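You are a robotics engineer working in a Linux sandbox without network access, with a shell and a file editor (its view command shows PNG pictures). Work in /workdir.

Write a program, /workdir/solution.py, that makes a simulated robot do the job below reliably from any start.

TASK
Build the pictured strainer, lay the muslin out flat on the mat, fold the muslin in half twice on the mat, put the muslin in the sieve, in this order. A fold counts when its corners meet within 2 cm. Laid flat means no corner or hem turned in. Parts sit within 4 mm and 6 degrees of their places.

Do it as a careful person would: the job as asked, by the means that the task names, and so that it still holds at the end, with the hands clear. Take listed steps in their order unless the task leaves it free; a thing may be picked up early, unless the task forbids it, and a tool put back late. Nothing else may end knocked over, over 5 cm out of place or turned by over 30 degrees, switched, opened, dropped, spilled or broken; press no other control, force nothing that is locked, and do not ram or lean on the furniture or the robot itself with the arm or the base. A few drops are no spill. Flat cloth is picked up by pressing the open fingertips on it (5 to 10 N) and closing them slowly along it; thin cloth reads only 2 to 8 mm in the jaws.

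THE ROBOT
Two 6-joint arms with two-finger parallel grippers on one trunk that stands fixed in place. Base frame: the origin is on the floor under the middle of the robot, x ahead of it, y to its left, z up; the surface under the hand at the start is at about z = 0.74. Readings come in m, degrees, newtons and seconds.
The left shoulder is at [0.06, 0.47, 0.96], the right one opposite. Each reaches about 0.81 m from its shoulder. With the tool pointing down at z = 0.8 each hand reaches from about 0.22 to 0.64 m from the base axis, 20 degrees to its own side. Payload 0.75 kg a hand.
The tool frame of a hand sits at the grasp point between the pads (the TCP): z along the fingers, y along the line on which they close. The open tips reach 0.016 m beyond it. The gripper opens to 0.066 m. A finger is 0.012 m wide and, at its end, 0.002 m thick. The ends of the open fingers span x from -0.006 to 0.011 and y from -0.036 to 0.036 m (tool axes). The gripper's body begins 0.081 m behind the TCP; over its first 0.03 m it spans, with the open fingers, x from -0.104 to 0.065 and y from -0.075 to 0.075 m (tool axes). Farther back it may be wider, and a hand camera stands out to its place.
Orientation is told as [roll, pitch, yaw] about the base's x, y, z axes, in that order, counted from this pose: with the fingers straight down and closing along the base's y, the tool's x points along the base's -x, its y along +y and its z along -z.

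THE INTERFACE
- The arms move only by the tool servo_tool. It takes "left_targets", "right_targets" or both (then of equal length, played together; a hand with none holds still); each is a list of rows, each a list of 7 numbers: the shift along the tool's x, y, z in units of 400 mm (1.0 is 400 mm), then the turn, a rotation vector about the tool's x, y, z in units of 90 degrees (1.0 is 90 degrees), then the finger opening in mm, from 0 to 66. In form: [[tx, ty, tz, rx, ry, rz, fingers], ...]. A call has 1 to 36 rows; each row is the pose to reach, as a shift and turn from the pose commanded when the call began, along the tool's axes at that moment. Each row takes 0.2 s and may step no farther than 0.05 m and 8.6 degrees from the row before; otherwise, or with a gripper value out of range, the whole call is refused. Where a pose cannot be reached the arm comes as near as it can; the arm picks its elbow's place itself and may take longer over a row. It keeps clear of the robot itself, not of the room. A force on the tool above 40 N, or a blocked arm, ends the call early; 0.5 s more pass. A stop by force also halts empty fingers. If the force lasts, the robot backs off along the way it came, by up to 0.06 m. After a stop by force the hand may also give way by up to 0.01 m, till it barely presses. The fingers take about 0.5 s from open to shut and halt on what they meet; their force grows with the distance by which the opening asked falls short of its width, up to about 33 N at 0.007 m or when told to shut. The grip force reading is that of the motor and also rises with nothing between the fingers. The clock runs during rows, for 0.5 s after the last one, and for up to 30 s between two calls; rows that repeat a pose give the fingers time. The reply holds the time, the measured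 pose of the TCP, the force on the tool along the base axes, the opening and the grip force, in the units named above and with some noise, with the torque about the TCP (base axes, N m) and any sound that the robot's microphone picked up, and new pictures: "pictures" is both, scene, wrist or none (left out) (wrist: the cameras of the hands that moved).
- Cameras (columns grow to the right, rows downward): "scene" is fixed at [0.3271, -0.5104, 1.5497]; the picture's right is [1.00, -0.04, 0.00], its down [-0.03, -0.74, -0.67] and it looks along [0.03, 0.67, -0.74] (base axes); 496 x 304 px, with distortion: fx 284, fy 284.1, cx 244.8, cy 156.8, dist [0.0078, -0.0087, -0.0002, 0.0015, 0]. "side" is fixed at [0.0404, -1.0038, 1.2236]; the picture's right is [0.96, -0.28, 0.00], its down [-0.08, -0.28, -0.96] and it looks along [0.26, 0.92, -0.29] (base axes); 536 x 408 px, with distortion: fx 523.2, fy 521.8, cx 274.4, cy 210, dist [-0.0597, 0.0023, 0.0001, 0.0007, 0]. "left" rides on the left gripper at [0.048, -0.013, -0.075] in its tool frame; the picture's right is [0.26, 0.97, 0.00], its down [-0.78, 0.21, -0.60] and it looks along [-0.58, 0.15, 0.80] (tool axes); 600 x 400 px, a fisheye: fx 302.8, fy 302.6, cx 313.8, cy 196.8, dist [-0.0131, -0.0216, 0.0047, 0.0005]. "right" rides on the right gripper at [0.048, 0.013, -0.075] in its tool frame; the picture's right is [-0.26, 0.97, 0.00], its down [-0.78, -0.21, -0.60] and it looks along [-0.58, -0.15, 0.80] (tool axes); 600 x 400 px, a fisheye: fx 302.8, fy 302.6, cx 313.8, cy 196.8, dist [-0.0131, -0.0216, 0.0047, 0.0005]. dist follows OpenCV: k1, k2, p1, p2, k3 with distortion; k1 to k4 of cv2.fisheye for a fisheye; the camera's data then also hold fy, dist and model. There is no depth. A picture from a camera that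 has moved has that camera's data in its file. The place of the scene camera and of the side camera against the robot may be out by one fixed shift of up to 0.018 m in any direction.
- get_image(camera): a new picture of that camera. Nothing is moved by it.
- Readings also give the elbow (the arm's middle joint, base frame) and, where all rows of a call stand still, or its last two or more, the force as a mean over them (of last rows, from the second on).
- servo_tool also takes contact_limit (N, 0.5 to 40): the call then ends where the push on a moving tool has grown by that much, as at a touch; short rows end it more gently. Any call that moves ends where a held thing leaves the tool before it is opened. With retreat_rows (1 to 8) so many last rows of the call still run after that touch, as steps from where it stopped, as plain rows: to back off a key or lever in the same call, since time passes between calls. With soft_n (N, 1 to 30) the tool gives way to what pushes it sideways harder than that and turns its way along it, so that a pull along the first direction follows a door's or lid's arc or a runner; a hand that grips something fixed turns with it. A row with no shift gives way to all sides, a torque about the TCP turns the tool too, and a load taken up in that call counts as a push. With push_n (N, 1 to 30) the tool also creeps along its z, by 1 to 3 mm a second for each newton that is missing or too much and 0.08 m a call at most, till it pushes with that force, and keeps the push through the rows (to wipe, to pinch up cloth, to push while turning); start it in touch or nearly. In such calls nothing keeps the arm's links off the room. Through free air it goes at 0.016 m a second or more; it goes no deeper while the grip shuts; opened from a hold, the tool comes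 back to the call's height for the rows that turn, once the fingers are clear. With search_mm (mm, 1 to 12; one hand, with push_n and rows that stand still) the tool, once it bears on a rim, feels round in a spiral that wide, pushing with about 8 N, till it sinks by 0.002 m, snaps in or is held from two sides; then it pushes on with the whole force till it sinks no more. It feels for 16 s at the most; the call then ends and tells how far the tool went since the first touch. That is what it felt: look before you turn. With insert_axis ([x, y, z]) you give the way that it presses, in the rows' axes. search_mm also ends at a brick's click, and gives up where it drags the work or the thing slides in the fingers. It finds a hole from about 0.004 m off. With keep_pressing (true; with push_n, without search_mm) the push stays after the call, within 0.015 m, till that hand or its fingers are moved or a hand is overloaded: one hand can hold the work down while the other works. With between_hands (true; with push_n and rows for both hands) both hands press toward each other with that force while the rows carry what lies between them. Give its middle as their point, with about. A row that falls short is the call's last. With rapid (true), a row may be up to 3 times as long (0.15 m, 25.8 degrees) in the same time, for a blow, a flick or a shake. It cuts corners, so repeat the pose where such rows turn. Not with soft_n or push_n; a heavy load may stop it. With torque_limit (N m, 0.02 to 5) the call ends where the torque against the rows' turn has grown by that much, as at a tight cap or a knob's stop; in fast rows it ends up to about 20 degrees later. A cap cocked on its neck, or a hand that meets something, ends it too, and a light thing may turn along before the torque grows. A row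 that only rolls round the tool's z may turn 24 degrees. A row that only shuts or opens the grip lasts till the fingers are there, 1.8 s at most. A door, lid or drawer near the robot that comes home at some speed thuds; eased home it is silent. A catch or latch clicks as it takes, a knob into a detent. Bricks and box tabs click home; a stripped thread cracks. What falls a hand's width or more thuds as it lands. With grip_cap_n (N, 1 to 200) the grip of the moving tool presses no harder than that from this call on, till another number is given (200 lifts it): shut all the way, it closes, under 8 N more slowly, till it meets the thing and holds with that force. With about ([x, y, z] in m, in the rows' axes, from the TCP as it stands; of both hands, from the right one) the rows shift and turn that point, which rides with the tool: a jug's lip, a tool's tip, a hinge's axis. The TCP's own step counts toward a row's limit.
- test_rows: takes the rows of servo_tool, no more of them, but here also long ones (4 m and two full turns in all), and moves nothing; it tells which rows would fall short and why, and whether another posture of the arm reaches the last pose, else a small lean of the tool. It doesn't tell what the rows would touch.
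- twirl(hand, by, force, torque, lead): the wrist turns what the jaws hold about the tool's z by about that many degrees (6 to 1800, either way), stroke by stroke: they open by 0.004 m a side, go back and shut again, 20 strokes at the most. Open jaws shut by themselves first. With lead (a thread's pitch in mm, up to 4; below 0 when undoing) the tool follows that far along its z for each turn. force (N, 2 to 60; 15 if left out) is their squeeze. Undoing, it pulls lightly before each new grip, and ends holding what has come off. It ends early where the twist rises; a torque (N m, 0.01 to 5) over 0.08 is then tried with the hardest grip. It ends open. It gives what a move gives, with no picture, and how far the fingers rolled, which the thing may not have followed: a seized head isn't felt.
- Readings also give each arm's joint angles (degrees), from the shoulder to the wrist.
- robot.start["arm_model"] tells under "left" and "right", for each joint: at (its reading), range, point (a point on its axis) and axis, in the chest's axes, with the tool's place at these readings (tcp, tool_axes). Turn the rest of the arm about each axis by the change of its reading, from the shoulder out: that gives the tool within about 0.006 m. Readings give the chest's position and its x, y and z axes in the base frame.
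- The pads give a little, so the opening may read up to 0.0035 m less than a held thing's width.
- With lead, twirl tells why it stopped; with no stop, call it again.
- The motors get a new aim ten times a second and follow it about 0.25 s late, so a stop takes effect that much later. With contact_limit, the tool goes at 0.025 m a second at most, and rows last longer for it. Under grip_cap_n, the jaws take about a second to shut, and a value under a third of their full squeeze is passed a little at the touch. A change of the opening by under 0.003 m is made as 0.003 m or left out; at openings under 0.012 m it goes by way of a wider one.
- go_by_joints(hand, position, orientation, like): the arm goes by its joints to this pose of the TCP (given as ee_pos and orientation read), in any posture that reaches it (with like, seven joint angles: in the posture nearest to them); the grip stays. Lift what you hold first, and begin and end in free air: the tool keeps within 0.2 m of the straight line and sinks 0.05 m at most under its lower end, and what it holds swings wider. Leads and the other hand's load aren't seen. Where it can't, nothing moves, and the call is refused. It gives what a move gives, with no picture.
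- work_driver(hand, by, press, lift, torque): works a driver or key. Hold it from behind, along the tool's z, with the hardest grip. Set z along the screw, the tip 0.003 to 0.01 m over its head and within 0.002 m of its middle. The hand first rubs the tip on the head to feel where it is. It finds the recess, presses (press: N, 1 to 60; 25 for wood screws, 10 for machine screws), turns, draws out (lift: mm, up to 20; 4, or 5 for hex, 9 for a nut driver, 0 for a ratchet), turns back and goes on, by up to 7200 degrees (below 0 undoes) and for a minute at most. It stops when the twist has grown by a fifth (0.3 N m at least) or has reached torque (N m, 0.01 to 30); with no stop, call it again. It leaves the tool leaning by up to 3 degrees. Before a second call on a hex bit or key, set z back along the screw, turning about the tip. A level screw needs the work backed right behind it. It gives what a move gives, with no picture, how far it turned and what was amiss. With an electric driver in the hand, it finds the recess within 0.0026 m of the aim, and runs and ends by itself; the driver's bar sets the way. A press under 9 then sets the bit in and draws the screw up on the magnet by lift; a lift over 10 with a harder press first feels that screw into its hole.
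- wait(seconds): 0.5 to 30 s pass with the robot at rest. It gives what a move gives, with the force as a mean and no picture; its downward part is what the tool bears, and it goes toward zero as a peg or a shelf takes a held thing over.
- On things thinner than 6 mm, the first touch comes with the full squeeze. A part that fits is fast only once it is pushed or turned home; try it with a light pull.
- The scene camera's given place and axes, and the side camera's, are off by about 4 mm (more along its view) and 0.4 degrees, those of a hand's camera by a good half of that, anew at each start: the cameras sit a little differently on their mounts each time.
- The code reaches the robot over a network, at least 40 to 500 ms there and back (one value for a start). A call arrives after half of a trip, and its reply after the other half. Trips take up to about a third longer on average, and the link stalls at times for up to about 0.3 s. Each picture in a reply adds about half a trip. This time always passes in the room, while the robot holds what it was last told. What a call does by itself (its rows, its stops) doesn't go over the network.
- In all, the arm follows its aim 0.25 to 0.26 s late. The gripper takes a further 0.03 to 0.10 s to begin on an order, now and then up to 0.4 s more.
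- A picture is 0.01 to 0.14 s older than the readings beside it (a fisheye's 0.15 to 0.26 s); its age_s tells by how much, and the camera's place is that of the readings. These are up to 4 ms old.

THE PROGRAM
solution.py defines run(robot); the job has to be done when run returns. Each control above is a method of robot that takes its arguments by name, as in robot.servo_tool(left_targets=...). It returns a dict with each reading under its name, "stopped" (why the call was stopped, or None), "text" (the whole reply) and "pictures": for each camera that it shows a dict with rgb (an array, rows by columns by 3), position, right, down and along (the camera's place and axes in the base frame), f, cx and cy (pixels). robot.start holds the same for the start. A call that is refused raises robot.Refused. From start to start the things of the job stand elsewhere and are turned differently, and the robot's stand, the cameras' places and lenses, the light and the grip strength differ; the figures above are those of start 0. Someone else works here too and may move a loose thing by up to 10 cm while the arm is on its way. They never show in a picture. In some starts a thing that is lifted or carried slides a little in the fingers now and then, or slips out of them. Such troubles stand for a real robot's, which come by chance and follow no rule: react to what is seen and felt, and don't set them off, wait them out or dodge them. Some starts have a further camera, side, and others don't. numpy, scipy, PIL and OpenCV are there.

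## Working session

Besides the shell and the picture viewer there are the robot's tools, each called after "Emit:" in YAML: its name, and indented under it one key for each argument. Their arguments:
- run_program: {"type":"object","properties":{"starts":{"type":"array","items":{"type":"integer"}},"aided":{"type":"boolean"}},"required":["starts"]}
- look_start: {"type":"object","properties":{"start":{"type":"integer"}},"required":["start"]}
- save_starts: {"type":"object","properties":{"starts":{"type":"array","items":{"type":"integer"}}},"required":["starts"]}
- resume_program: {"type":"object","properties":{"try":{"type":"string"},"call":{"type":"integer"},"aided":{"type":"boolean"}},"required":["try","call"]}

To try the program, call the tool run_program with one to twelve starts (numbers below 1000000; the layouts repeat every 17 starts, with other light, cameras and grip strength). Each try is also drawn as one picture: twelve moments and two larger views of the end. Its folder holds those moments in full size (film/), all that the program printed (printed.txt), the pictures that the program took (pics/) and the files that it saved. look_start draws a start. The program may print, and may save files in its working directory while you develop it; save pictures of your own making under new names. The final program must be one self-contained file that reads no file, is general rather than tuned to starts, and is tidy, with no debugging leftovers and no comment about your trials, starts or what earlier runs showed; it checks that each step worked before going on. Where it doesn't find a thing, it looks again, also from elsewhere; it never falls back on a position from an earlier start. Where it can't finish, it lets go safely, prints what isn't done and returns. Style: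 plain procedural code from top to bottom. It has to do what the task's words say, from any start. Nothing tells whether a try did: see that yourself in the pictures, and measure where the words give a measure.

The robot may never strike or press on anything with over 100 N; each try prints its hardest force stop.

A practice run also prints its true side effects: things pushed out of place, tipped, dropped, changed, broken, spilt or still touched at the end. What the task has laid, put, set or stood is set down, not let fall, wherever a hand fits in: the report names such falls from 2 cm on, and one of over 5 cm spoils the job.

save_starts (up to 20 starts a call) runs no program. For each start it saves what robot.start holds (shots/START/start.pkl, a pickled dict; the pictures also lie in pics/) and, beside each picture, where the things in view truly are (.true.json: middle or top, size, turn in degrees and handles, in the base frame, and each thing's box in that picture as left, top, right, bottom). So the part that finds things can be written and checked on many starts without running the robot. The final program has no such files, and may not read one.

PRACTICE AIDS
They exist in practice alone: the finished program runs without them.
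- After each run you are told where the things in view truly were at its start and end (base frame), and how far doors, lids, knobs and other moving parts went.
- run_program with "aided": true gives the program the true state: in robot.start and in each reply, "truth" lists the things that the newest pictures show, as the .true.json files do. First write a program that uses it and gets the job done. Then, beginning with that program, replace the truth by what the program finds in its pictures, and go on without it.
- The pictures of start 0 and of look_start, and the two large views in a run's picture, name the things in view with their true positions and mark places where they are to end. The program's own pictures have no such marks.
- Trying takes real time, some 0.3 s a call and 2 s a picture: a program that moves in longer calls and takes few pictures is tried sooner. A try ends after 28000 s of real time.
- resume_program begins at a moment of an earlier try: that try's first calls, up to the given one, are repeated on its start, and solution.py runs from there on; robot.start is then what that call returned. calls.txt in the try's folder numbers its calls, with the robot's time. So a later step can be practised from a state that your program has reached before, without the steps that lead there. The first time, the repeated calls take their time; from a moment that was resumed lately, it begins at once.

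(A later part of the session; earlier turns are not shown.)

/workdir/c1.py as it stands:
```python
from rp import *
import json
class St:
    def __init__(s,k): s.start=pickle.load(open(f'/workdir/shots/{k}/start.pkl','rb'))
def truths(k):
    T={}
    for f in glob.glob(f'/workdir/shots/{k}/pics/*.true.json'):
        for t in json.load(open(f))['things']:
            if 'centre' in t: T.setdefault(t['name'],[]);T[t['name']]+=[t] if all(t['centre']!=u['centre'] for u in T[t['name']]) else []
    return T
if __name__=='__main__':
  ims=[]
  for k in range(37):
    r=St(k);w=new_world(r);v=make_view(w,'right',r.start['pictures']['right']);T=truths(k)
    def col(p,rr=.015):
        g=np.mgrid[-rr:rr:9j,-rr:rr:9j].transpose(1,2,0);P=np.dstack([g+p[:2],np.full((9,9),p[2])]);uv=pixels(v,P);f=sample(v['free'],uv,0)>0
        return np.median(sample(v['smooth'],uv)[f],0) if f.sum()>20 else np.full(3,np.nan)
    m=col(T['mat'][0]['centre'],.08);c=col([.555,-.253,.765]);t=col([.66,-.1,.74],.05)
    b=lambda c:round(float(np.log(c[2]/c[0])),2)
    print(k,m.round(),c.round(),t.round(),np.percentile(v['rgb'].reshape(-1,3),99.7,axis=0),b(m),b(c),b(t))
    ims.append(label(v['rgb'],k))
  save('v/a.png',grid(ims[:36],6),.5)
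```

```bash
cd /workdir && cat src/60_cloth.py src_023/63_pinch.py
```

```text
# ---------------------------------------------------------------- seeing the muslin

SIDE = 0.24


def cloth_cells(w, view):
    """Which cells show muslin in this view, and which can be judged at all."""
    colour, seen = overhead(without_surroundings(w, view), MAT_TOP + 0.001)
    mat = place_of(w, "mat")
    on_mat, off_mat = covered(mat, MAT_HALF - 0.005, MAT_HALF - 0.005), ~covered(mat, MAT_HALF + 0.005, MAT_HALF + 0.005)
    red, blueness = colour[..., 0], colour[..., 2] - colour[..., 0]
    if (seen & off_mat).sum() < 200:
        blue, table_red = 60.0, 180.0
    else:
        blue = np.percentile(blueness[seen & off_mat], 65)
        table_red = np.median(red[seen & off_mat & (blueness > 0.6 * blue)])
    dark = table_red / 1.36
    if (seen & on_mat).sum() > 2000:
        dark = min(np.percentile(red[seen & on_mat], 15) * 1.05, dark * 1.15)
    white = np.percentile(red[seen], 99.5) if seen.any() else 255.0
    pale = blueness < 0.42 * blue
    bright = red > dark + max(0.4 * (white - dark), 0.2 * dark)
    cloth = np.where(on_mat, bright, pale & np.where(off_mat, red > 0.6 * dark, bright))
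    arm = cv2.dilate((red < 0.6 * dark).astype(np.uint8), disc(2)) > 0
    beside = MAP_XY[..., 1] < w["cloth_limit"]
    return cloth, seen & ~arm & beside & (on_mat | (table_red < 232) & (MAP_XY[..., 0] > TABLE_EDGE))


def find_cloth(w, views):
    """The muslin's outline as all these views agree on it, or None."""
    votes = [cloth_cells(w, view) for view in views]
    judged = np.any([seen for _, seen in votes], 0)
    mask = tidy(np.all([cloth | ~seen for cloth, seen in votes], 0) & judged)
    for area, points in patches(mask):
        cells = tuple(np.round((points - MAP_START) / CELL).astype(int).T)
        cut = cv2.dilate(np.pad(~judged, 1, constant_values=True).astype(np.uint8), disc(3))[1:-1, 1:-1][cells] > 0
        if 0.08 < area / SIDE ** 2 < 1.25 and cut.mean() < 0.45 and np.ptp(points, axis=0).max() < 1.6 * SIDE:
            return {"outline": evenly(points), "share": area / SIDE ** 2, "cut": points[cut],
                    "middle": np.r_[middle_of(points), MAT_TOP]}
    return None


def middle_of(points):
    moments = cv2.moments(points.astype(np.float32))
    return np.array([moments["m10"], moments["m01"]]) / moments["m00"]


def evenly(points, step=0.002):
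    """A closed outline, smoothed and cut into equal steps."""
    points = sum(np.roll(points, k, 0) for k in (-1, 0, 1)) / 3
    closed = np.vstack([points, points[:1]])
    length = np.r_[0, np.cumsum(np.linalg.norm(np.diff(closed, axis=0), axis=1))]
    return np.stack([np.interp(np.arange(0, length[-1], step), length, closed[:, k]) for k in (0, 1)], 1)


def fit_line(points):
    """A point on the best line, its direction along the points' order, and their scatter about it."""
    middle = points.mean(0)
    _, sizes, axes = np.linalg.svd(points - middle, full_matrices=False)
    return middle, axes[0] * np.sign(axes[0] @ (points[-1] - points[0])), sizes[1] / np.sqrt(len(points))


def cross2(a, b):
    return a[..., 0] * b[..., 1] - a[..., 1] * b[..., 0]


def jutting_points(cloth):
    """The places where the outline juts out, each with the way into the cloth and how much it is like a true corner."""
    outline, found = cloth["outline"], []
    before, after = unit(outline - np.roll(outline, 9, 0)), unit(np.roll(outline, -9, 0) - outline)
    turn = np.arctan2(cross2(before, after), (before * after).sum(1))
    for k in np.flatnonzero((turn > 0.45) & (turn >= np.max([np.roll(turn, k) for k in range(-9, 10)], 0))):
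        if len(cloth["cut"]) and np.linalg.norm(cloth["cut"] - outline[k], axis=1).min() < 0.008:
            continue
        _, first, rough_first = fit_line(np.roll(outline, -k, 0)[-20:-2])
        _, second, rough_second = fit_line(np.roll(outline, -k, 0)[3:21])
        angle = np.arctan2(cross2(first, second), first @ second)
        likeness = np.exp(-((angle - np.pi / 2) / 0.4) ** 2 - (max(rough_first, rough_second) / 0.003) ** 2
                          - (max(angle - turn[k], 0) / 0.5) ** 2)
        found.append({"point": np.r_[outline[k], MAT_TOP], "inward": bearing(after[k] - before[k] + second - first),
                      "turn": turn[k], "likeness": likeness, "index": k})
    return found


def four_sides(cloth):
    """The corners of the four-sided figure that fits the outline best, counter-clockwise, and the outline's worst miss."""
    outline = cloth["outline"]
    corners = cv2.boxPoints(cv2.minAreaRect(outline.astype(np.float32))).astype(float)
    corners = corners if cross2(corners[1] - corners[0], corners[2] - corners[1]) > 0 else corners[::-1]
    for _ in range(2):
        sides = np.roll(corners, -1, 0) - corners
        depth = cross2(unit(sides), outline[:, None] - corners)
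        along = ((outline[:, None] - corners) * sides).sum(2) / (sides ** 2).sum(1)
        lines = []
        for k in range(4):
            own = (np.abs(depth).argmin(1) == k) & (np.abs(along[:, k] - 0.5) < 0.4)
            if own.sum() < 8:
                return corners, 1.0
            lines.append(fit_line(outline[own][np.argsort(along[own, k])])[:2])
        corners = np.array([a + u * cross2(b - a, v) / cross2(u, v) for (a, u), (b, v) in zip(lines[-1:] + lines, lines)])
    depth = cross2(unit(np.roll(corners, -1, 0) - corners), outline[:, None] - corners)
    missing = np.linalg.norm(outline[:, None] - corners, axis=2).min(0)
    return corners, max(np.abs(depth.min(1)).max(), 0.7 * missing.max())


def corner_gaps(cloth):
    """The corners of the whole square that fits the outline best, and how far the outline falls short of each."""
    corners = four_sides(cloth)[0]
    spokes = ((corners - corners.mean(0)) @ [1, 1j] * (-1j) ** np.arange(4)).sum()
    ideal = (SIDE + 0.002) / np.sqrt(2) * spokes / abs(spokes) * 1j ** np.arange(4)
    ideal = corners.mean(0) + np.c_[ideal.real, ideal.imag]
    return ideal, np.array([max(-depth_in(cloth, corner), 0.0) for corner in ideal])


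def side_lengths(corners):
    return np.linalg.norm(np.roll(corners, -1, 0) - corners, axis=1)


def depth_in(cloth, point):
    """How far a point lies inside the muslin's outline."""
    return cv2.pointPolygonTest(1000 * cloth["outline"].astype(np.float32), (1000 * point[0], 1000 * point[1]), True) / 1000


def on_mat_by(w, point):
    """How far a point lies inside the mat's edge."""
    return MAT_HALF - np.abs(apply(inv(place_of(w, "mat")), [point[0], point[1], MAT_TOP])[:2]).max()


def look_at_cloth(w, target):
    """Find the muslin near the target, with both cameras if both hands reach there."""
    views = []
    loosen(w, "mat", 0.004, 0.025)
    for turn, distance in ((1.75, 0.42), (0.2, 0.38), (-1.0, 0.38)):
        poses = {hand: watch_pose(w, hand, target, -SIDES[hand] * turn, distance, 0.42 if turn > 1 else 0.0) for hand in HANDS}
        if turn < 1 or target[1] < -0.15 or poses["left"] is None:
            poses["left"] = park(w, "left")
        if poses["right"] is None:
            poses["right"] = park(w, "right")
        new = watch(w, poses)
        for view in new:
            observe(w, view, "mat", mat_shape)
        views += new
        cloth = find_cloth(w, views)
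        if cloth is not None and len(cloth["cut"]) < 8:
            break
        if cloth is not None:
            target = cloth["middle"]
    return cloth


# ---------------------------------------------------------------- pinching the muslin
# A style tells where the outer and the inner finger start and where they meet, counted inward from the muslin's edge.
# A scoop sweeps the outer finger along the mat against the inner one, and takes all layers by a short tab;
# a ridge has both fingers on the cloth, and gathers its top layer alone.

SCOOP, WIDE_SCOOP, RIDGE = (-0.007, 0.021, 0.021), (-0.009, 0.035, 0.035), (0.006, 0.048, 0.027)
PINCH_PUSH, HEM_INSET = 7.0, 0.008


def level_pose(w, hand, spot, yaw):
    """The most upright pose that fits with both fingertips level on the spot at this yaw, and its cost; or None."""
    for pitch in sorted(np.radians(np.arange(-50, 51, 5)), key=abs):
        T = raised(at_tip(tool_axes(yaw, pitch), spot), 0.006 * abs(np.sin(pitch)))
        if fits(w, hand, T, 0.008) and fits(w, hand, raised(T, 0.04), 0.008):
            return (pitch / 0.6) ** 2 + 0.1 * wrap(yaw - outward(w, hand, spot)) ** 2, T
    return None


def grasps_at(w, hand, edge, way, style):
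    """The ways for a hand to pinch in this style from the edge point inward along `way`."""
    outer, inner, meet = style
    spot = edge + (outer + inner) / 2 * way
    spot[2] = (MAT_TOP if on_mat_by(w, edge + inner * way) > 0 else TABLE) + 0.001
    tilt = 0.0 if outer > 0 else 0.06 if (on_mat_by(w, edge + outer * way) > 0) == (spot[2] > MAT_TOP) else 0.03
    found = []
    for option in (level_pose(w, hand, spot, bearing(way) + flip) for flip in (-np.pi / 2, np.pi / 2)):
        if option is not None:
            T = at_tip(rot(np.cross(way, UP) * tilt) @ option[1][:3, :3], tip_of(option[1]))
            found.append({"cost": option[0], "pose": T, "way": way, "style": style,
                          "held": shifted(T, (meet - (outer + inner) / 2) * way)})
    return found


def on_one_level(w, edge, way, style):
    """Whether the mat's edge leaves the fingers free to close in this style."""
    outer, inner = (on_mat_by(w, edge + far * way) for far in style[:2])
    return max(outer, inner) < -0.006 or inner > 0.006 and outer > (0.001 if style[0] > 0 else -0.016)


def edge_grasps(w, hand, cloth, point, way, style):
    """The ways for a hand to pinch the muslin's edge near a point, closing along `way`."""
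    for aside in sorted(np.arange(-0.024, 0.025, 0.002), key=abs):
        track = [point + aside * np.cross(UP, way) + far * way for far in np.arange(-0.01, 0.02, 0.001)]
        edge = next((spot for spot in track if depth_in(cloth, spot) > 0.0005), None)
        if edge is None or depth_in(cloth, edge + style[1] * way) < HEM_INSET:
            continue
        for extra, own in enumerate([style] + [tuple(np.add(RIDGE, deeper)) for deeper in np.arange(0.0, 0.035, 0.006)]):
            if on_one_level(w, edge, way, own):
                return [dict(grasp, cost=grasp["cost"] + 20 * abs(aside) + 0.6 * extra + (extra > 0))
                        for grasp in grasps_at(w, hand, edge, way, own)]
        break
    return []


def widened(grasp):
    """The grasp to try where this one came up empty."""
    outer, inner, meet = grasp["style"]
    style = WIDE_SCOOP if outer < 0 else (outer - 0.007, inner + 0.007, meet)
    return dict(grasp, style=style, pose=shifted(grasp["pose"], (style[0] + style[1] - outer - inner) / 2 * grasp["way"]),
                held=shifted(grasp["held"], (style[2] - meet) * grasp["way"]))


def opening_for(grasp):
    return 1000 * (grasp["style"][1] - grasp["style"][0])


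def holds_cloth(w, hand):
    return w[hand]["opening"] > 0.0008


def close_on_cloth(w, grasps):
    """Press the open fingertips down, close them slowly, and lift a little."""
    touch_down(w, {hand: grasp["pose"] for hand, grasp in grasps.items()})
    press(w, PINCH_PUSH, {hand: [opening_for(grasp)] for hand, grasp in grasps.items()})
    for h, g in grasps.items(): print('pressed', h, g["style"], miss_of(w, h, g["pose"], TIP) * 1e3, w[h]['force'], np.degrees(split_turn(w[h], g["pose"])).round())  # DEV
    goals, grips = {}, {}
    for hand, grasp in grasps.items():
        wide = opening_for(grasp)
        grips[hand] = [*np.linspace(wide, 13.0, 6), 0.0, 0.0, 0.0]
        sunk = miss_of(w, hand, grasp["pose"], TIP)[2]
        goals[hand] = [raised(between(grasp["pose"], grasp["held"], 1 - grip / wide), sunk) for grip in grips[hand][1:7]]
    if not move_hands(w, goals, step=0.012, grip=grips, force=PINCH_PUSH):
        press(w, PINCH_PUSH, dict.fromkeys(grasps, [0.0] * 2))
    for h, g in grasps.items(): print('shut', h, w[h]['opening'], miss_of(w, h, g["held"], TIP) * 1e3, w[h]['force'])  # DEV
    for _ in range(3):
        if move_hands(w, {hand: [raised(grasp["held"], 0.025)] for hand, grasp in grasps.items()}, step=0.012, grip=0.0):
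            break
    print('lifted', [w[h]['opening'] for h in grasps])  # DEV
    regain_aims(w, grasps)


def pinch(w, grasps):
    """Take the muslin with these grasps, widening those that come up empty; tell whether all hands hold it."""
    for hand in HANDS:
        if hand not in grasps:
            travel(w, {hand: park(w, hand)})
    travel(w, {hand: raised(grasp["pose"], 0.09) for hand, grasp in grasps.items()},
           {hand: [raised(grasp["pose"], 0.014)] for hand, grasp in grasps.items()},
           grip={hand: [opening_for(grasp)] for hand, grasp in grasps.items()}, learn=True)
    close_on_cloth(w, grasps)
    empty = {hand: widened(grasp) for hand, grasp in grasps.items() if not holds_cloth(w, hand)}
    if empty and clearance(w, {hand: grasp["pose"] for hand, grasp in empty.items()}) > 0:
        grasps.update(empty)
        move_hands(w, {hand: [raised(grasp["pose"], 0.016)] for hand, grasp in empty.items()},
                   grip={hand: [opening_for(grasp)] for hand, grasp in empty.items()})
        close_on_cloth(w, empty)
    if all(holds_cloth(w, hand) for hand in grasps):
        return True
    move_hands(w, {hand: [raised(grasp["held"], 0.003)] for hand, grasp in grasps.items()}, step=0.012)
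    let_go(w, {hand: -grasp["way"] for hand, grasp in grasps.items()})
    return False


def carry(w, routes, step):
    """Take the muslin along the routes; if it slips, go on with what is still held. Tell whether it all arrived."""
    if not move_hands(w, routes, step=step) and any(holds_cloth(w, hand) for hand in routes):
        regain_aims(w, routes)
        move_hands(w, {hand: route[-1:] for hand, route in routes.items()}, step=step)
    return all(holds_cloth(w, hand) for hand in routes)


def let_go(w, aways, stroke=0.03, force=0.0, poses=None):
    """Open the fingers and stroke them off the muslin, each hand its own way, so that the tab it held lies down."""
    poses = poses or {hand: tool(w, hand) for hand in aways}
    set_grips(w, aways, 16.0)
    ends = {}
    for hand, away in aways.items():
        steps = [shifted(poses[hand], share * stroke * away) for share in (1.0, 0.75, 0.5, 0.25, 0.0)]
        ends[hand] = next((T for T in steps if fits(w, hand, T, 0.002)), steps[-1])
    for goals, options in (({hand: [T] for hand, T in ends.items()}, {"step": 0.008, "force": force}),
                           ({hand: [raised(T, 0.07)] for hand, T in ends.items()}, {})):
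        for _ in range(3):
            if move_hands(w, goals, grip=16.0, **options):
                break
        print("stroked", *[(h, miss_of(w, h, goals[h][0], TIP) * 1e3, w[h]["force"]) for h in goals]) if options else 0  # DEV
```

```bash
cd /workdir && cat src/65_handle.py src/70_fold.py
```

```text
# ---------------------------------------------------------------- laying the muslin out

BEST_SKEW, IRON = 0.4, 2.5
SMOOTHING, SMOOTH_PUSH = (0.001, 0.059, 0.059), 4.0


def staleness(w, jut):
    """1 for a point where a hand lately let go or failed, else 0."""
    return float(any(np.linalg.norm((jut["point"] - point)[:2]) < 0.05 for point in w["held_at"]))


def trail_route(w, hand, T):
    """Poses that lift the muslin from the pinch at T and trail it down across the mat, toward the hand's side; or None."""
    along, yaw = np.array([0.0, SIDES[hand], 0.0]), split_turn(w[hand], T)[2]
    for nearer in np.arange(0.0, 0.1, 0.015):
        middle = place_of(w, "mat")[:3, 3] + [-0.6 * nearer, -0.025, 0.0]
        points = [tip_of(T) + UP * 0.25, middle + (nearer - 0.13) * along + UP * (0.35 - nearer),
                  middle + (nearer - 0.13) * along + UP * (0.27 - nearer), middle + 0.09 * along + UP * 0.05,
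                  middle + 0.12 * along + UP * 0.006]
        route = [hold_pose(w, hand, point, yaw) for point in points]
        if all(step is not None for step in route):
            return route
    return None


def draw_out(w, cloth):
    """Lift the muslin by one point of its outline, and lay it out lengthwise over the mat."""
    options = [(jut["turn"] + 2 * jut["likeness"] - 0.3 * (grasp["cost"] + skew ** 2) - staleness(w, jut)
                + w["chance"].uniform(0, 0.2), hand, grasp, jut)
               for hand in HANDS for jut in jutting_points(cloth) for skew in (0.0, 0.5, -0.5)
               for grasp in edge_grasps(w, hand, cloth, jut["point"], heading(jut["inward"] + skew), SCOOP)]
    for _, hand, grasp, jut in sorted(options, key=lambda option: -option[0]):
        route = trail_route(w, hand, grasp["held"])
        if route is not None:
            w["held_at"], w["doubled"] = [jut["point"]], False
            if pinch(w, {hand: grasp}):
                carry(w, {hand: route}, 0.035)
                w["held_at"] = []
                let_go(w, {hand: np.array([0.0, SIDES[hand], 0.0])})
            return


def lay_frame(w):
    mat = place_of(w, "mat")
    return upright(*mat[:3, 3], wrap(yaw_of(mat), np.pi / 2))


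def lay_route(w, hand, plan, grasp, width):
    """A hand's poses from holding the muslin up, `width` from the other hand, to having trailed it down; or None."""
    inset = abs(cross2(plan["span"], tip_of(grasp["held"]) - plan["pair"][hand]["point"]))
    end = SIDE / 2 - min(inset, 0.025) if plan["hem"] else 0.07
    across = min(width / 2 - 0.008, 0.108) - (hand == "right") * width
    yaw = split_turn(w[hand], grasp["held"])[2] + plan["swing"]
    route = [hold_pose(w, hand, apply(lay_frame(w), [plan["way"] * (end - behind), across, height]), yaw)
             for behind, height in ((0.27, 0.27), (0.235, 0.19), (0.065, 0.045), (0.0, 0.003))]
    return route if all(T is not None and abs(split_turn(w[hand], T)[2] - yaw) < 1 for T in route) else None


def plan_spread(w, cloth, pair, hem):
    """How both hands pinch these two points and lay the muslin down with the same side up, or None."""
    span = pair["left"]["point"] - pair["right"]["point"]
    plan = {"pair": pair, "hem": hem, "span": unit(span), "swing": wrap(yaw_of(lay_frame(w)) + np.pi / 2 - bearing(span)),
            "way": np.sign(cross2(span, cloth["middle"] - pair["right"]["point"]))}
    options = {hand: [dict(grasp, cost=grasp["cost"] + 2 * (skew - BEST_SKEW) ** 2)
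                      for skew in (BEST_SKEW, -0.4, 0.0, 0.8, 1.2, 1.57)
                      for grasp in edge_grasps(w, hand, cloth, pair[hand]["point"], -SIDES[hand] * heading(
                          bearing(span) - SIDES[hand] * plan["way"] * skew), pair[hand]["style"])] for hand in HANDS}
    tried = 0
    for both in sorted(((a, b) for a in options["left"] for b in options["right"]), key=lambda p: p[0]["cost"] + p[1]["cost"]):
        grasps = dict(zip(HANDS, both))
        held = {hand: grasp["held"] for hand, grasp in grasps.items()}
        if any(grasp.get("useless") for grasp in both) or clearance(w, held) < 0.006:
            continue
        width = np.linalg.norm(tip_of(held["left"]) - tip_of(held["right"]))
        routes = {hand: lay_route(w, hand, plan, grasps[hand], width) for hand in HANDS}
        for hand in HANDS:
            grasps[hand]["useless"] = routes[hand] is None
        if all(routes.values()):
            routes = {hand: [raised(held[hand], 0.17)] + routes[hand] for hand in HANDS}
            if tightest(w, held, routes) > 0.003:
                return dict(plan, grasps=grasps, routes=routes, cost=both[0]["cost"] + both[1]["cost"] + 0.5 * plan["swing"] ** 2)
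            tried += 1
            if tried > 4:
                break
    return None


def choose_spread(w, cloth):
    """The plan for the two points of the outline that are most like the ends of one hem, or None."""
    juts, outline, pairs = jutting_points(cloth), cloth["outline"], []
    for jut in juts:
        layered = cloth["share"] < 0.7 and not staleness(w, jut) and w["doubled"]
        jut["style"] = RIDGE if layered else SCOOP
    for first in juts:
        for second in juts:
            span = second["point"] - first["point"]
            length, count = np.linalg.norm(span), (second["index"] - first["index"]) % len(outline)
            if length < 0.15 or count > len(outline) / 2:
                continue
            bulge = np.abs(cross2(unit(span), np.roll(outline, -first["index"], 0)[:count] - first["point"][:2])).max()
            hem = bulge < 0.018 and 0.19 < length < 0.262
            stale = staleness(w, first), staleness(w, second)
            score = (first["likeness"] + second["likeness"] + 0.3 * (first["turn"] + second["turn"]) + 4 * length
                     + hem * (1 + 2 * max(first["likeness"], second["likeness"])) - 0.3 * sum(stale) - 4 * min(stale)
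                     + w["chance"].uniform(0, 0.2))
            pairs += [(score, dict(zip(HANDS, pair)), hem) for pair in ((first, second), (second, first))
                      if pair[0]["point"][1] - pair[1]["point"][1] > -0.06]
    best = None
    for score, pair, hem in sorted(pairs, key=lambda pair: -pair[0]):
        if best is not None and score < best["score"]:
            break
        plan = plan_spread(w, cloth, pair, hem)
        if plan is not None and (best is None or score - 0.3 * plan["cost"] > best["score"]):
            best = dict(plan, score=score - 0.3 * plan["cost"])
    return best


def hands_apart(w):
    return np.linalg.norm(tip_of(tool(w, "left")) - tip_of(tool(w, "right")))


def draw_taut(w, poses, step):
    """Move the hands apart from these poses until they lag."""
    along = tip_of(poses["left"]) - tip_of(poses["right"])
    for extra in np.arange(step, 0.25, step):
        move_hands(w, {hand: [shifted(poses[hand], SIDES[hand] * unit(along) * extra / 2)] for hand in HANDS}, step=0.012)
        lag = np.linalg.norm(along) + extra - hands_apart(w)
        print("stretch", round(hands_apart(w), 4), round(lag * 1e3, 1), w["left"]["opening"], w["right"]["opening"])  # DEV
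        if lag > 0.007 or hands_apart(w) > 1.3 * SIDE or not all(holds_cloth(w, hand) for hand in HANDS):
            break


def spread_out(w, plan):
    """Lift the muslin with both hands, draw it taut, and trail it down on the mat."""
    grasps, routes = plan["grasps"], plan["routes"]
    w["held_at"] = [jut["point"] for jut in plan["pair"].values()]
    if not pinch(w, grasps):
        return
    held = carry(w, {hand: routes[hand][:2] for hand in HANDS}, 0.035)
    if held:
        draw_taut(w, {hand: routes[hand][1] for hand in HANDS}, 0.014 if plan["hem"] else 0.022)
        w["doubled"] = hands_apart(w) > SIDE - 0.01
        plan["hem"] = not w["doubled"] and (plan["hem"] or hands_apart(w) > 0.18)
        taut = {hand: lay_route(w, hand, plan, grasps[hand], hands_apart(w) - 0.004) for hand in HANDS}
        routes = taut if all(taut.values()) else routes
    cloth_state(w, "hanging")  # DEV
    held = carry(w, {hand: routes[hand][-4:] for hand in HANDS}, 0.024)
    cloth_state(w, "down")  # DEV
    w["held_at"] = [tip_of(tool(w, hand)) for hand in HANDS]
    let_go(w, {hand: -rot(UP * plan["swing"]) @ grasps[hand]["way"] for hand in HANDS}, 0.036, IRON * held,
           {hand: routes[hand][-1] for hand in HANDS})


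def smoothing_stroke(w, corner, inward):
    """The best way to pin the muslin near a corner with one finger and stroke out over it with the other, or None."""
    options = []
    for hand in HANDS:
        for skew in (0.0, 0.35, -0.35, 0.65, -0.65):
            way = rot(UP * skew) @ inward
            edge = corner + 0.009 * (inward - way)
            options += [(grasp["cost"] + 2 * skew ** 2 + 0.2 * SIDES[hand] * inward[1], hand, grasp)
                        for grasp in grasps_at(w, hand, edge, way, SMOOTHING)
                        if fits(w, hand, shifted(grasp["pose"], -0.008 * way), 0.006)]
    return min(options, key=lambda option: option[0])[1:] if options else None


def smooth_corners(w, strokes):
    """Press the shut fingertips on the muslin and open them, so that the outer ones lay its corners down."""
    shut = {hand: closing_pose(grasp, 4.0) for hand, grasp in strokes.items()}
    come_over(w, shut, dict.fromkeys(strokes, [4.0]))
    touch_down(w, shut)
    goals, grips = {}, [*np.linspace(4.0, 58.0, 9)[1:], OPEN]
    for hand, grasp in strokes.items():
        sunk = miss_of(w, hand, shut[hand], TIP)[2]
        goals[hand] = [raised(closing_pose(grasp, grip), sunk) for grip in grips]
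    move_hands(w, goals, step=0.03, grip=dict.fromkeys(strokes, grips + [OPEN] * 3),
               forces={hand: -SMOOTH_PUSH * (UP + 0.3 * grasp["way"]) for hand, grasp in strokes.items()})
    print("smoothed", *[(h, miss_of(w, h, goals[h][-1], TIP) * 1e3, w[h]["force"]) for h in goals])  # DEV
    rise(w, strokes, 0.06)


def smooth_out(w, corners):
    """Stroke down those corners of the spread muslin that a hand can reach, two at a time where there is room."""
    corners = np.c_[corners, np.full(4, MAT_TOP)]
    strokes = [stroke for corner in sorted(corners, key=lambda corner: corner[0])
               if (stroke := smoothing_stroke(w, corner, unit(corners.mean(0) - corner)))]
    print("strokes", [(h, g["edge"][:2].round(2), round(g["cost"], 1)) for h, g in strokes])  # DEV
    while strokes:
        now = dict([strokes.pop(0)])
        if strokes and strokes[0][0] not in now:
            both = {**now, strokes[0][0]: strokes[0][1]}
            if clearance(w, {hand: grasp["held"] for hand, grasp in both.items()}) > 0.005:
                now = dict(both, **dict([strokes.pop(0)]))
        smooth_corners(w, now)
        cloth_state(w, "smoothed")  # DEV


# ---------------------------------------------------------------- folding

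MIDDLE_RIDGE = (0.001, 0.045, 0.023)
FOLD_SHORT, TAUT = 0.0, 0.002


def middle_routes(w, hand, spot, aside, way):
    """Ways for a hand to lift a point of the fold line and trail both halves down behind it: (cost, grasp, poses)."""
    end = spot + aside + way * (0.055 - (spot - place_of(w, "mat")[:3, 3]) @ way)
    points = [spot + UP * 0.11] + [end - way * behind + UP * height for behind, height in
                                   ((0.19, 0.13), (0.14, 0.098), (0.045, 0.04), (0.0, 0.008))]
    found = []
    for grasp in grasps_at(w, hand, spot - MIDDLE_RIDGE[2] * way, way, MIDDLE_RIDGE):
        route = [hold_pose(w, hand, point, split_turn(w[hand], grasp["pose"])[2]) for point in points]
        if all(T is not None for T in route):
            found.append((grasp["cost"] + max(np.linalg.norm(split_turn(w[hand], T)[:2]) for T in route), grasp, route))
    return found


def fold_first(w, corners):
    """Lift the flat muslin along its middle line, so that its halves hang together, and trail them down."""
    corners, plans = np.c_[corners, np.full(4, MAT_TOP)], []
    for k in range(4):
        a, b, c, d = np.roll(corners, -k, 0)
        left, right = sorted([(a + b) / 2, (c + d) / 2], key=lambda point: -point[1])
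        way = unit(np.cross(UP, a + b - c - d))
        along = unit(left - right)
        centring = along * ((place_of(w, "mat")[:3, 3] - corners.mean(0)) @ along - 0.008)
        for inset in (0.14, 0.2) if left[1] - right[1] > 0.5 * SIDE else ():
            plans += [(one[0] + other[0] + 3 * inset, way, {"left": one, "right": other})
                      for one in middle_routes(w, "left", left + inset * (right - left), centring + TAUT * along, way)
                      for other in middle_routes(w, "right", right + inset * (left - right), centring - TAUT * along, way)]
    for _, way, both in sorted(plans, key=lambda plan: plan[0]):
        grasps, routes = ({hand: both[hand][k] for hand in HANDS} for k in (1, 2))
        if tightest(w, {hand: grasps[hand]["pose"] for hand in HANDS}, routes) < 0.006:
            continue
        if not pinch(w, grasps):
            return False
        held = carry(w, {hand: routes[hand][:2] for hand in HANDS}, 0.025)
        cloth_state(w, "hanging")  # DEV
        held = carry(w, {hand: routes[hand][2:] for hand in HANDS}, 0.018) and held
        cloth_state(w, "down")  # DEV
        w["held_at"], w["doubled"], w["creased"] = [tip_of(tool(w, hand)) for hand in HANDS], True, way
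        let_go(w, dict.fromkeys(HANDS, way), 0.024)
        return held
    return False


def tipped(w, hand, R, point, way, angle):
    """A pose at the point, turned from the axes R by up to `angle` so that the fingers point back against `way`."""
    for own in np.arange(angle, -0.7, -0.05):
        T = at_tip(rot(np.cross(UP, way) * own) @ R, point)
        if fits(w, hand, T, 0.006):
            return T
    return None


def turning_route(w, hand, grasp, start, goal):
    """The poses that turn the edge pinched near `start` over onto `goal`, or None."""
    way, first = unit(goal - start), tip_of(grasp["held"])
    last = goal - (first - start) @ way * way - FOLD_SHORT * way + (first - start - (first - start) @ way * way)
    reach = (last - first) @ way / 2
    route = [tipped(w, hand, grasp["axes"], (first + last) / 2 - reach * np.cos(angle) * way
                    + UP * (0.01 + 0.75 * reach * np.sin(angle)), way, 0.8 * min(angle / 2.2, 1.0) - 0.3)
             for angle in np.linspace(0.6, np.pi, 7)]
    return route if all(T is not None for T in route) else None


def fold_second(w, corners):
    """Scoop up one end of the doubled muslin and turn it over onto the other."""
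    corners, plans = np.c_[corners, np.full(4, MAT_TOP)], []
    for k in range(4):
        a, b, c, d = np.roll(corners, -k, 0)
        share = 0.5 - 0.08 * np.sign((b - a) @ w["creased"])
        start, goal = a + share * (b - a), d + share * (c - d)
        way = unit(c + d - a - b)
        for hand in HANDS if np.linalg.norm(goal - start) > 0.8 * SIDE and on_one_level(w, start, way, SCOOP) else ():
            for grasp in grasps_at(w, hand, start, way, SCOOP):
                route = turning_route(w, hand, grasp, start, goal)
                if route is not None:
                    plans.append((grasp["cost"] + 2 * route[-1][:3, 2] @ way + (on_mat_by(w, start) < 0.008), hand, grasp, start, goal))
    if not plans:
        return False
    _, hand, grasp, start, goal = min(plans, key=lambda plan: plan[0])
    grasps = {hand: grasp}
    if not pinch(w, grasps):
        return False
    route = turning_route(w, hand, grasps[hand], start, goal) or turning_route(w, hand, grasp, start, goal)
    held = carry(w, {hand: route}, 0.014)
    cloth_state(w, "down")  # DEV
    w["held_at"], w["creases"] = [], [w["creased"], -grasp["way"]]
    let_go(w, {hand: grasp["way"]}, 0.03, poses={hand: raised(route[-1], -0.002)})
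    return held


def sieve_route(w, grasp):
    """The left hand's poses that take the hanging muslin over the sieve and trail it in, and the way it trails; or None."""
    sieve, routes = place_of(w, "sieve"), []
    floor = sieve[:3, 3] - UP * 0.03
    for way in (heading(yaw_of(sieve) + k * np.pi / 2) for k in range(4)):
        yaw = split_turn(w["left"], grasp["held"])[2] + wrap(bearing(way) - bearing(-grasp["way"]))
        lifted = np.r_[tip_of(grasp["held"])[:2], floor[2] + 0.18]
        points = [lifted] + [floor + way * ahead + UP * height for ahead, height in
                             ((-0.055, 0.18), (-0.055, 0.122), (-0.02, 0.098), (0.025, 0.055), (0.046, 0.014))]
        yaws = [split_turn(w["left"], grasp["held"])[2]] + [yaw] * 5
        route = [hold_pose(w, "left", point, own, blocks=False) for point, own in zip(points, yaws)]
        if all(T is not None for T in route) and abs(split_turn(w["left"], route[-1])[2] - yaw) < 1:
            routes.append((abs(yaw - yaws[0]) + 4 * np.linalg.norm(split_turn(w["left"], route[-1])[:2]), route, way))
    return min(routes, key=lambda option: option[0])[1:] if routes else None


def put_in_sieve(w, corners):
    """Scoop up the folded muslin by its last fold and lay it in the sieve; tell whether it arrived."""
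    corners = np.c_[corners, np.full(4, MAT_TOP)]
    own, other = w["creases"][::-1] if CARRY_BY != 1 else w["creases"]
    k = max(range(4), key=lambda k: (corners[k] + corners[k - 3]) @ own)
    a, b, c, d = np.roll(corners, -k, 0)
    edge = (a + b) / 2 + (CARRY_BY == 2) * 0.22 * (b - a) * np.sign((b - a) @ other)
    for grasp in sorted(grasps_at(w, "left", edge, unit(c + d - a - b), CARRY_SCOOP), key=lambda grasp: grasp["cost"]):
        plan = sieve_route(w, grasp)
        if plan is not None and pinch(w, {"left": grasp}):
            route, way = plan
            held = carry(w, {"left": route[:1]}, 0.025) and carry(w, {"left": route[1:2]}, 0.025)
            cloth_state(w, "hanging")  # DEV
            held = held and carry(w, {"left": route[2:]}, 0.012)
            cloth_state(w, "down")  # DEV
            set_grips(w, ["left"], 16.0)
            move(w, "left", shifted(tool(w, "left"), 0.006 * way + UP * 0.02), raised(tool(w, "left"), 0.1), grip=16.0, step=0.02)
            return held
    return False


CARRY_SCOOP, CARRY_BY = (-0.008, 0.026, 0.026), 0
```

```bash
cd /workdir && cat fake2.py q5.py dev.py t5.py
```

```text
"""kinematic stand-in with a ray-cast picture of the rigid parts"""
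import sys,pickle,numpy as np,cv2,os,json,glob
src=open('/workdir/solution.py').read();G={};exec(compile(src,'solution.py','exec'),G);globals().update({k:v for k,v in G.items() if k not in('print','__builtins__')})
from c1 import truths
WOOD,OR,YE,GR,WH=(225,185,125),(205,140,100),(235,195,50),(80,160,95),(235,235,235)
def box(h,z0,z1,c,at=(0,0),holes=()): return ('b',h,z0,z1,c,at,holes)
def cyl(r,z0,z1,c,holes=()): return ('c',(r,r),z0,z1,c,(0,0),holes)
BODY={'mat':[box((.15,.15),-.004,0,(105,105,105))],'base':[box((.122,.085),-.016,0,OR,holes=[(*h[:2],.0065) for h in HOLES]+[(0,0,.041)]),box((.118,.08),-.016,-.006,(120,80,60))],
 'dish':[cyl(.039,-.024,0,YE,[(0,0,.036)]),cyl(.036,-.024,-.021,(200,160,30))],'can':[cyl(.028,-.052,0,(220,220,220),[(0,0,.025)]),cyl(.025,-.052,-.049,(170,170,170))],
 'post':[cyl(.009,-.1,0,WOOD),cyl(.006,-.111,.009,WOOD),cyl(.0045,0,.011,WOOD)],
 'hopper':[box((.12,.096),-.002,0,WH,holes=[(*h[:2],.007) for h in HOLES]),box((.04,.04),-.03,-.002,WH)]+[box((.0015,.05),0,.01,(190,190,190),(s*.0925,0)) for s in(-1,1)]+[box((.05,.0015),0,.01,(190,190,190),(0,s*.0925)) for s in(-1,1)],
 'sieve':[box((.0045,.088),-.034,0,GR,(s*.0835,0)) for s in(-1,1)]+[box((.088,.0045),-.034,0,GR,(0,s*.0835)) for s in(-1,1)]+[box((.079,.079),-.034,-.03,(130,135,140))],
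 'board':[box((.115,.08),-.008,0,WOOD),box((.04,.048),0,.012,WOOD,(-.0625,0))],'stand':[box((.11,.095),-.008,0,WOOD)]}
def render(p,cam,things):
    uv=np.stack(np.indices((400,600))[::-1],-1).astype(float);d=sight_lines(dict(p,camera=cam),uv).reshape(-1,3).astype(np.float32);o=cam[:3,3]
    im=np.tile(np.float32([140,178,205]),(len(d),1));best=np.full(len(d),9,np.float32)
    for n,T in things.items():
        R=T[:3,:3];oo=R.T@(o-T[:3,3]);body=BODY[n.split()[0]];rad_=max(np.linalg.norm([b[1][0]+abs(b[5][0]),b[1][1]+abs(b[5][1]),max(-b[2],b[3])]) for b in body)
        dd=d@R.astype(np.float32);idx=np.flatnonzero(np.linalg.norm(np.cross(dd,oo),axis=1)<rad_);dd=dd[idx]+1e-9
        for kind,h,z0,z1,c,at,holes in body:
            O=oo-[*at,0];tz=np.sort(np.c_[(z0-O[2])/dd[:,2],(z1-O[2])/dd[:,2]],1)
            def circ(x,y,r):
                a=(dd[:,:2]**2).sum(1);b=dd[:,:2]@(O[:2]-[x,y]);q=b*b-a*(((O[:2]-[x,y])**2).sum()-r*r);s=np.sqrt(np.maximum(q,0));return np.where(q>0,(-b-s)/a,9),np.where(q>0,(-b+s)/a,-9)
            if kind=='b':
                t=np.sort(np.stack([(-np.array(h)-O[:2])/dd[:,:2],(np.array(h)-O[:2])/dd[:,:2]],-1),-1);a,b=t[...,0].max(1),t[...,1].min(1)
            else: a,b=circ(0,0,h[0])
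            t0,t1=np.maximum(a,tz[:,0]),np.minimum(b,tz[:,1]);sh=np.where(a>tz[:,0],.75,1.)
            for hole in holes:
                a,b=circ(*hole);ins=(a<t0)&(t0<b);t0=np.where(ins,b,t0);sh=np.where(ins,.6,sh)
            hit=(t0<t1)&(t0>0)&(t0<best[idx]);best[idx[hit]]=t0[hit];im[idx[hit]]=sh[hit,None]*c
    return cv2.GaussianBlur(im.reshape(400,600,3),(0,0),.8).astype(np.uint8)
class Fake:
    class Refused(Exception): pass
    def __init__(s,k,events=None):
        s.start=pickle.load(open(f'/workdir/shots/{k}/start.pkl','rb'));T=truths(k);s.th={};s.events=events or (lambda s:0)
        for n in THINGS:
            t=T[TRUE_NAME[n]];t=[x for x in t if 'centre' in x][int(n[-1])-1 if n in POSTS else 0];s.th[n]=upright(*t['centre'][:2],THINGS[n]['top'],np.radians(t['yaw']))
        s.th['board']=raised(s.th['dish'],-.024)@upright(-.065,-.036,0);s.th['stand']=raised(s.th['hopper'],-.058)
        s.start['truth']=s.truth();s.w=new_world(s);s.aim={h:s.w[h]['read'] for h in HANDS};s.op={h:.066 for h in HANDS};s.t=0;s.q={h:s.w[h]['q'] for h in HANDS};s.held=None;s.np=0
        s.err=np.random.default_rng(k).normal(size=6)*np.radians([.6,.6,.6,2,2,2])
    def truth(s): return [dict(name=TRUE_NAME[n],centre=apply(T,[0,0,(THINGS[n]['above']-THINGS[n]['below'])/2]).round(4).tolist(),yaw=round(float(np.degrees(yaw_of(T))),1),tilt=0) for n,T in s.th.items() if n in THINGS]
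    def pic(s,h):
        p=dict(s.start['pictures'][h]);p['rgb']=render(p,s.true[h]@s.w[h]['mount'],s.th);s.np+=1
        v=make_view(dict(s.w,**{h:dict(s.w[h],opening=s.op[h])}),h,p);cv2.imwrite('p%03d.png'%len(G['_LOG']),(p['rgb']*v['free'][...,None])[...,::-1]);return p
    def floor(s):
        if not s.held: return .744-tip_of(s.true['left'])[2]
        n,H=s.held;T=s.true['left']@H;B=s.th['base'];loc=apply(inv(B),T[:3,3])
        if np.abs(loc[:2]).max()>.11: return -1
        foot=apply(inv(B)@T,[0,0,-.1 if n in POSTS else 0])
        if n in POSTS: z=.1 if np.linalg.norm(HOLES[:,:2]-foot[:2],axis=1).min()<.0018 else .111
        else: z={'dish':.018,'can':.049,'hopper':.102,'sieve':.136}[n]
        return z-loc[2]
    def reply(s,hands=(),pictures='none'):
        r={'t':s.t,'stopped':None,'text':''};s.true=getattr(s,'true',{})
        for h in HANDS:
            q=solve_joints(s.w[h],s.aim[h],s.q[h])
            if q is None: q=s.q[h];r['text']+=h+' hand out of reach';print('OUT OF REACH',len(G['_LOG']))
            if ((q<s.w[h]['range'][:,0])|(q>s.w[h]['range'][:,1])).any(): print('JOINT LIMIT',len(G['_LOG']),h,np.degrees(q))
            s.q[h]=q;q=q+softness(s.w[h],q)[0];e=s.err*(h=='left');s.true[h]=chain(s.w[h],q+e)[0]
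            if h=='left' and s.floor()>0: s.true[h]=raised(s.true[h],s.floor());q=solve_joints(s.w[h],s.true[h],q+e)-e
            T=chain(s.w[h],q)[0];R=T[:3,:3]@DOWN
            r.update({h+'_ee_pos':T[:3,3],h+'_orientation':np.degrees([np.arctan2(R[2,1],R[2,2]),-np.arcsin(R[2,0]),np.arctan2(R[1,0],R[0,0])]),h+'_joint angles':np.insert(np.degrees(q),2,0),h+'_wrist_force':[0,0,0],h+'_grasp_force':0})
        L=s.true['left']
        if s.held: s.th[s.held[0]]=L@s.held[1]
        if s.op['left']>.022 or s.held and s.op['left']>s.width+.003: s.held=None
        elif not s.held and s.op['left']<.002:
            for n in THINGS:
                p=apply(inv(s.th[n]),tip_of(L));d=np.linalg.norm(p[:2]) if not THINGS[n]['period'] else np.abs(p[:2]).max()
                want={'dish':.0375,'can':.0265,'hopper':.0925,'sieve':.0835,'post':0}.get(n.split()[0],9)
                if abs(d-want)<.009 and -.04<p[2]<THINGS[n]['above']: s.held=(n,inv(L)@s.th[n]);s.width={'post':.017,'sieve':.008}.get(n.split()[0],.002)
        if s.held: s.op['left']=s.width
        s.events(s)
        r.update({h+'_opening':s.op[h] for h in HANDS});r['truth']=s.truth()
        r['pictures']={h:s.pic(h) for h in hands} if pictures in('wrist','both') else {}
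        return r
    def go_by_joints(s,hand,position,orientation,like):
        r,p,y=np.radians(orientation);s.aim[hand]=pose(tool_axes(y,p,r),position);s.t+=1;return s.reply()
    def get_image(s,camera): return {'pictures':{camera:s.pic(camera)} if camera in HANDS else {}}
    def wait(s,seconds): return s.reply()
    def servo_tool(s,pictures='none',**k):
        hs=[h for h in HANDS if h+'_targets' in k];A={h:s.aim[h] for h in hs};worst=(1,'')
        for i in range(len(k[hs[0]+'_targets'])):
            for h in hs:
                r=np.array(k[h+'_targets'][i]);T=A[h]@from6(np.r_[r[:3]*.4,r[3:6]*np.pi/2]);d=to6(inv(s.aim[h])@T)
                assert np.linalg.norm(d[:3])<.05 and np.linalg.norm(d[3:])<.15,d
                s.aim[h]=T;s.op[h]=r[6]/1e3;q=solve_joints(s.w[h],T,s.q[h]);s.q[h]=s.q[h] if q is None else q
            L=chain(s.w['left'],s.q['left']+s.err+softness(s.w['left'],s.q['left'])[0])[0];B=arm_balls(s.w,'left',L)[1:]
            for n in THINGS:
                if not s.held or n!=s.held[0]:
                    blk=(raised(s.th[n],THINGS[n]['above']),*THINGS[n]['half']);worst=min(worst,(room_left(B,[blk]),n))
                    if s.held and n not in('mat','base') and (L@s.held[1])[2,3]-THINGS[s.held[0]]['below']<blk[0][2,3]-.003 and beyond_block(blk,footprint(s.held[0],L@s.held[1])*1).min()==0 and np.linalg.norm((L@s.held[1]-s.th['base'])[:2,3])>.006: worst=min(worst,(-.001,'held '+n))
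            s.t+=.2
        if worst[0]<0: print('CLASH call',len(G['_LOG']),worst)
        s.t+=.7;return s.reply(hs,pictures)
def go(k,events=None):
    os.makedirs(f'/tmp/fk/{k}',exist_ok=True);os.chdir(f'/tmp/fk/{k}');[os.remove(f) for f in glob.glob('*')]
    G['_LOG'].clear();G['_OUT'].clear();print('start',k);G['run'](Fake(k,events))
if __name__=='__main__':
    for k in map(int,sys.argv[1:]): go(k)
from rp import *
import json
class R: pass
out={n:[] for n in THINGS}
N={'mat':'mat','base':'strainer base','dish':'drip dish','can':'catch can','hopper':'tin hopper','sieve':'sieve','post 1':'strainer post'}
for k in range(37):
    r=R();r.start=pickle.load(open(f'shots/{k}/start.pkl','rb'));w=new_world(r)
    for h in HANDS:
        v=make_view(w,h,r.start['pictures'][h]);f=glob.glob(f'shots/{k}/pics/*{h}.true.json')
        if not f: continue
        likeness(v,v['smooth'][:2,:2],THINGS['mat']);t=tints(v['smooth'])-v['table']
        if not .2<v['table'][1]-v['table'][0]: continue
        for th in json.load(open(f[0]))['things']:
            n=[a for a in N if N[a]==th['name']]
            if not n or 'box' not in th or 'centre' not in th: continue
            n=n[0];a,b,c,d=[max(int(x),0) for x in th['box']];m=np.zeros((400,600),bool);m[b:d,a:c]=1;m&=v['free']>0
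            off=(t-THINGS[n]['tint'])/THINGS[n]['leeway'];m&=(off**2).sum(2)<5
            if m.sum()>(400 if n in('can','dish','post 1') else 2500): out[n].append(np.r_[np.median(t[m],0),v['table'][:2],np.exp(v['table'][2])])
for n in N:
    a=np.array(out[n]);print(n,len(a),THINGS[n]['tint']);print(np.percentile(a,[0,10,50,90,100],axis=0).round(2))

# ---- development wrapper
import pickle as _pickle, traceback as _tb, time as _time, builtins as _b
_LOG = []
_OUT = []
_NOW = {"t": 0}
def print(*a):
    _OUT.append("[%3d %5.1f] " % (len(_LOG), _NOW["t"]) + " ".join(str(np.round(x, 4)) if isinstance(x, (np.ndarray, float)) else str(x) for x in a))
def _strip(r):
    r = dict(r); r["pictures"] = {c: {k: v for k, v in p.items() if k != "rgb"} for c, p in r.get("pictures", {}).items()}
    return r
class _Rec:
    def __init__(s, robot): s.r = robot; s.start = robot.start; s.Refused = robot.Refused
    def __getattr__(s, name):
        def call(**k):
            try: r = getattr(s.r, name)(**k)
            except s.Refused as e:
                _LOG.append((name, k, {"refused": str(e)})); print("REFUSED", name, str(e)); raise
            _LOG.append((name, k, _strip(r))); _NOW["t"] = r.get("t", _NOW["t"])
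            if r.get("stopped"): print("stopped:", r["stopped"])
            return r
        return call
_run = run
def run(robot):
    np.set_printoptions(precision=4, suppress=True, linewidth=200)
    t0 = _time.time(); c0 = _time.process_time()
    try: _run(_Rec(robot))
    except Exception: _OUT.append(_tb.format_exc()); _b.print(_OUT[-1][-400:])
    _pickle.dump((_strip(robot.start), _LOG), open("log.pkl", "wb"))
    open("log.txt", "w").write("\n".join(_OUT) + "\n")
    _b.print("wall %.0f cpu %.0f" % (_time.time() - t0, _time.process_time() - c0), _OUT[-1][-150:] if _OUT else "")

_close = close_on_cloth
def close_on_cloth(w, grasps):
    _close(w, grasps)
    if w.get("_folding"):
        for h in grasps: snap(w, h, tip_of(tool(w, h)), "up %.1f" % (w[h]["opening"] * 1e3), 100)
def close_up(w, corners):
    h = "right" if corners.mean(0)[1] < .03 else "left"; c = w["true_corners"]
    for p in ([c.mean(0)] if np.ptp(c, axis=0).max() < .1 else []):
        v = watch(w, {h: watch_pose(w, h, p, -SIDES[h] * 1.0, .17), HANDS[h == "left"]: park(w, HANDS[h == "left"])})[0]; snap(w, h, p, "stack", 90, v)
def run(robot):
    global BEST_SKEW, IRON, CARRY_BY, TAUT
    w = aided_start(robot); m = place_of(w, "mat")[:3, 3]; v = w["var"]
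    BEST_SKEW = [.1, .7][v % 2]; CARRY_BY = v % 3; TAUT = [.001, .004][v // 6 % 2]
    target = np.array([.52, -.22, MAT_TOP]); flat = smoothed = False
    for k in range(11):
        checkpoint(w, k)
        cloth, corners, miss, gaps = see(w, target)
        flat = smoothed and cloth["share"] > .98 and gaps.max() < .009 and side_lengths(corners).min() > .23
        if flat or k == 10 or _NOW["t"] > 370: break
        if not smoothed and cloth["share"] > .94 and gaps.max() < .024:
            print("SMOOTH"); smooth_out(w, corner_gaps(cloth)[0]); smoothed = True; w["held_at"] = []; continue
        smoothed = False
        plan = choose_spread(w, cloth) if cloth["middle"][1] > -.15 else None
        if plan: print("plan", plan["score"], plan["hem"], plan["way"], [g["lean"] for g in plan["grasps"].values()]); spread_out(w, plan)
        else: draw_out(w, cloth)
        target = m + [0, -.02, 0] if cloth_state(w).mean(0)[1] > -.15 else cloth["middle"]
    if flat or cloth["share"] > .96 and gaps.max() < .015:
        for step in (fold_first, fold_second):
            checkpoint(w, "fold"); print("fold plan"); w["_folding"] = step is fold_second
            if not step(w, corners): return
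            cloth, corners, miss, gaps = see(w, target)
        close_up(w, corners)
        checkpoint(w, "sieve"); sv = w["true_sieve"]
        assume(w, "sieve", upright(*sv["centre"][:2], .774, rad(sv["yaw"])))
        put_in_sieve(w, corners); cloth_state(w, "end"); w["robot"].get_image(camera="scene")
    if "_map" in w: save_map(w)
```

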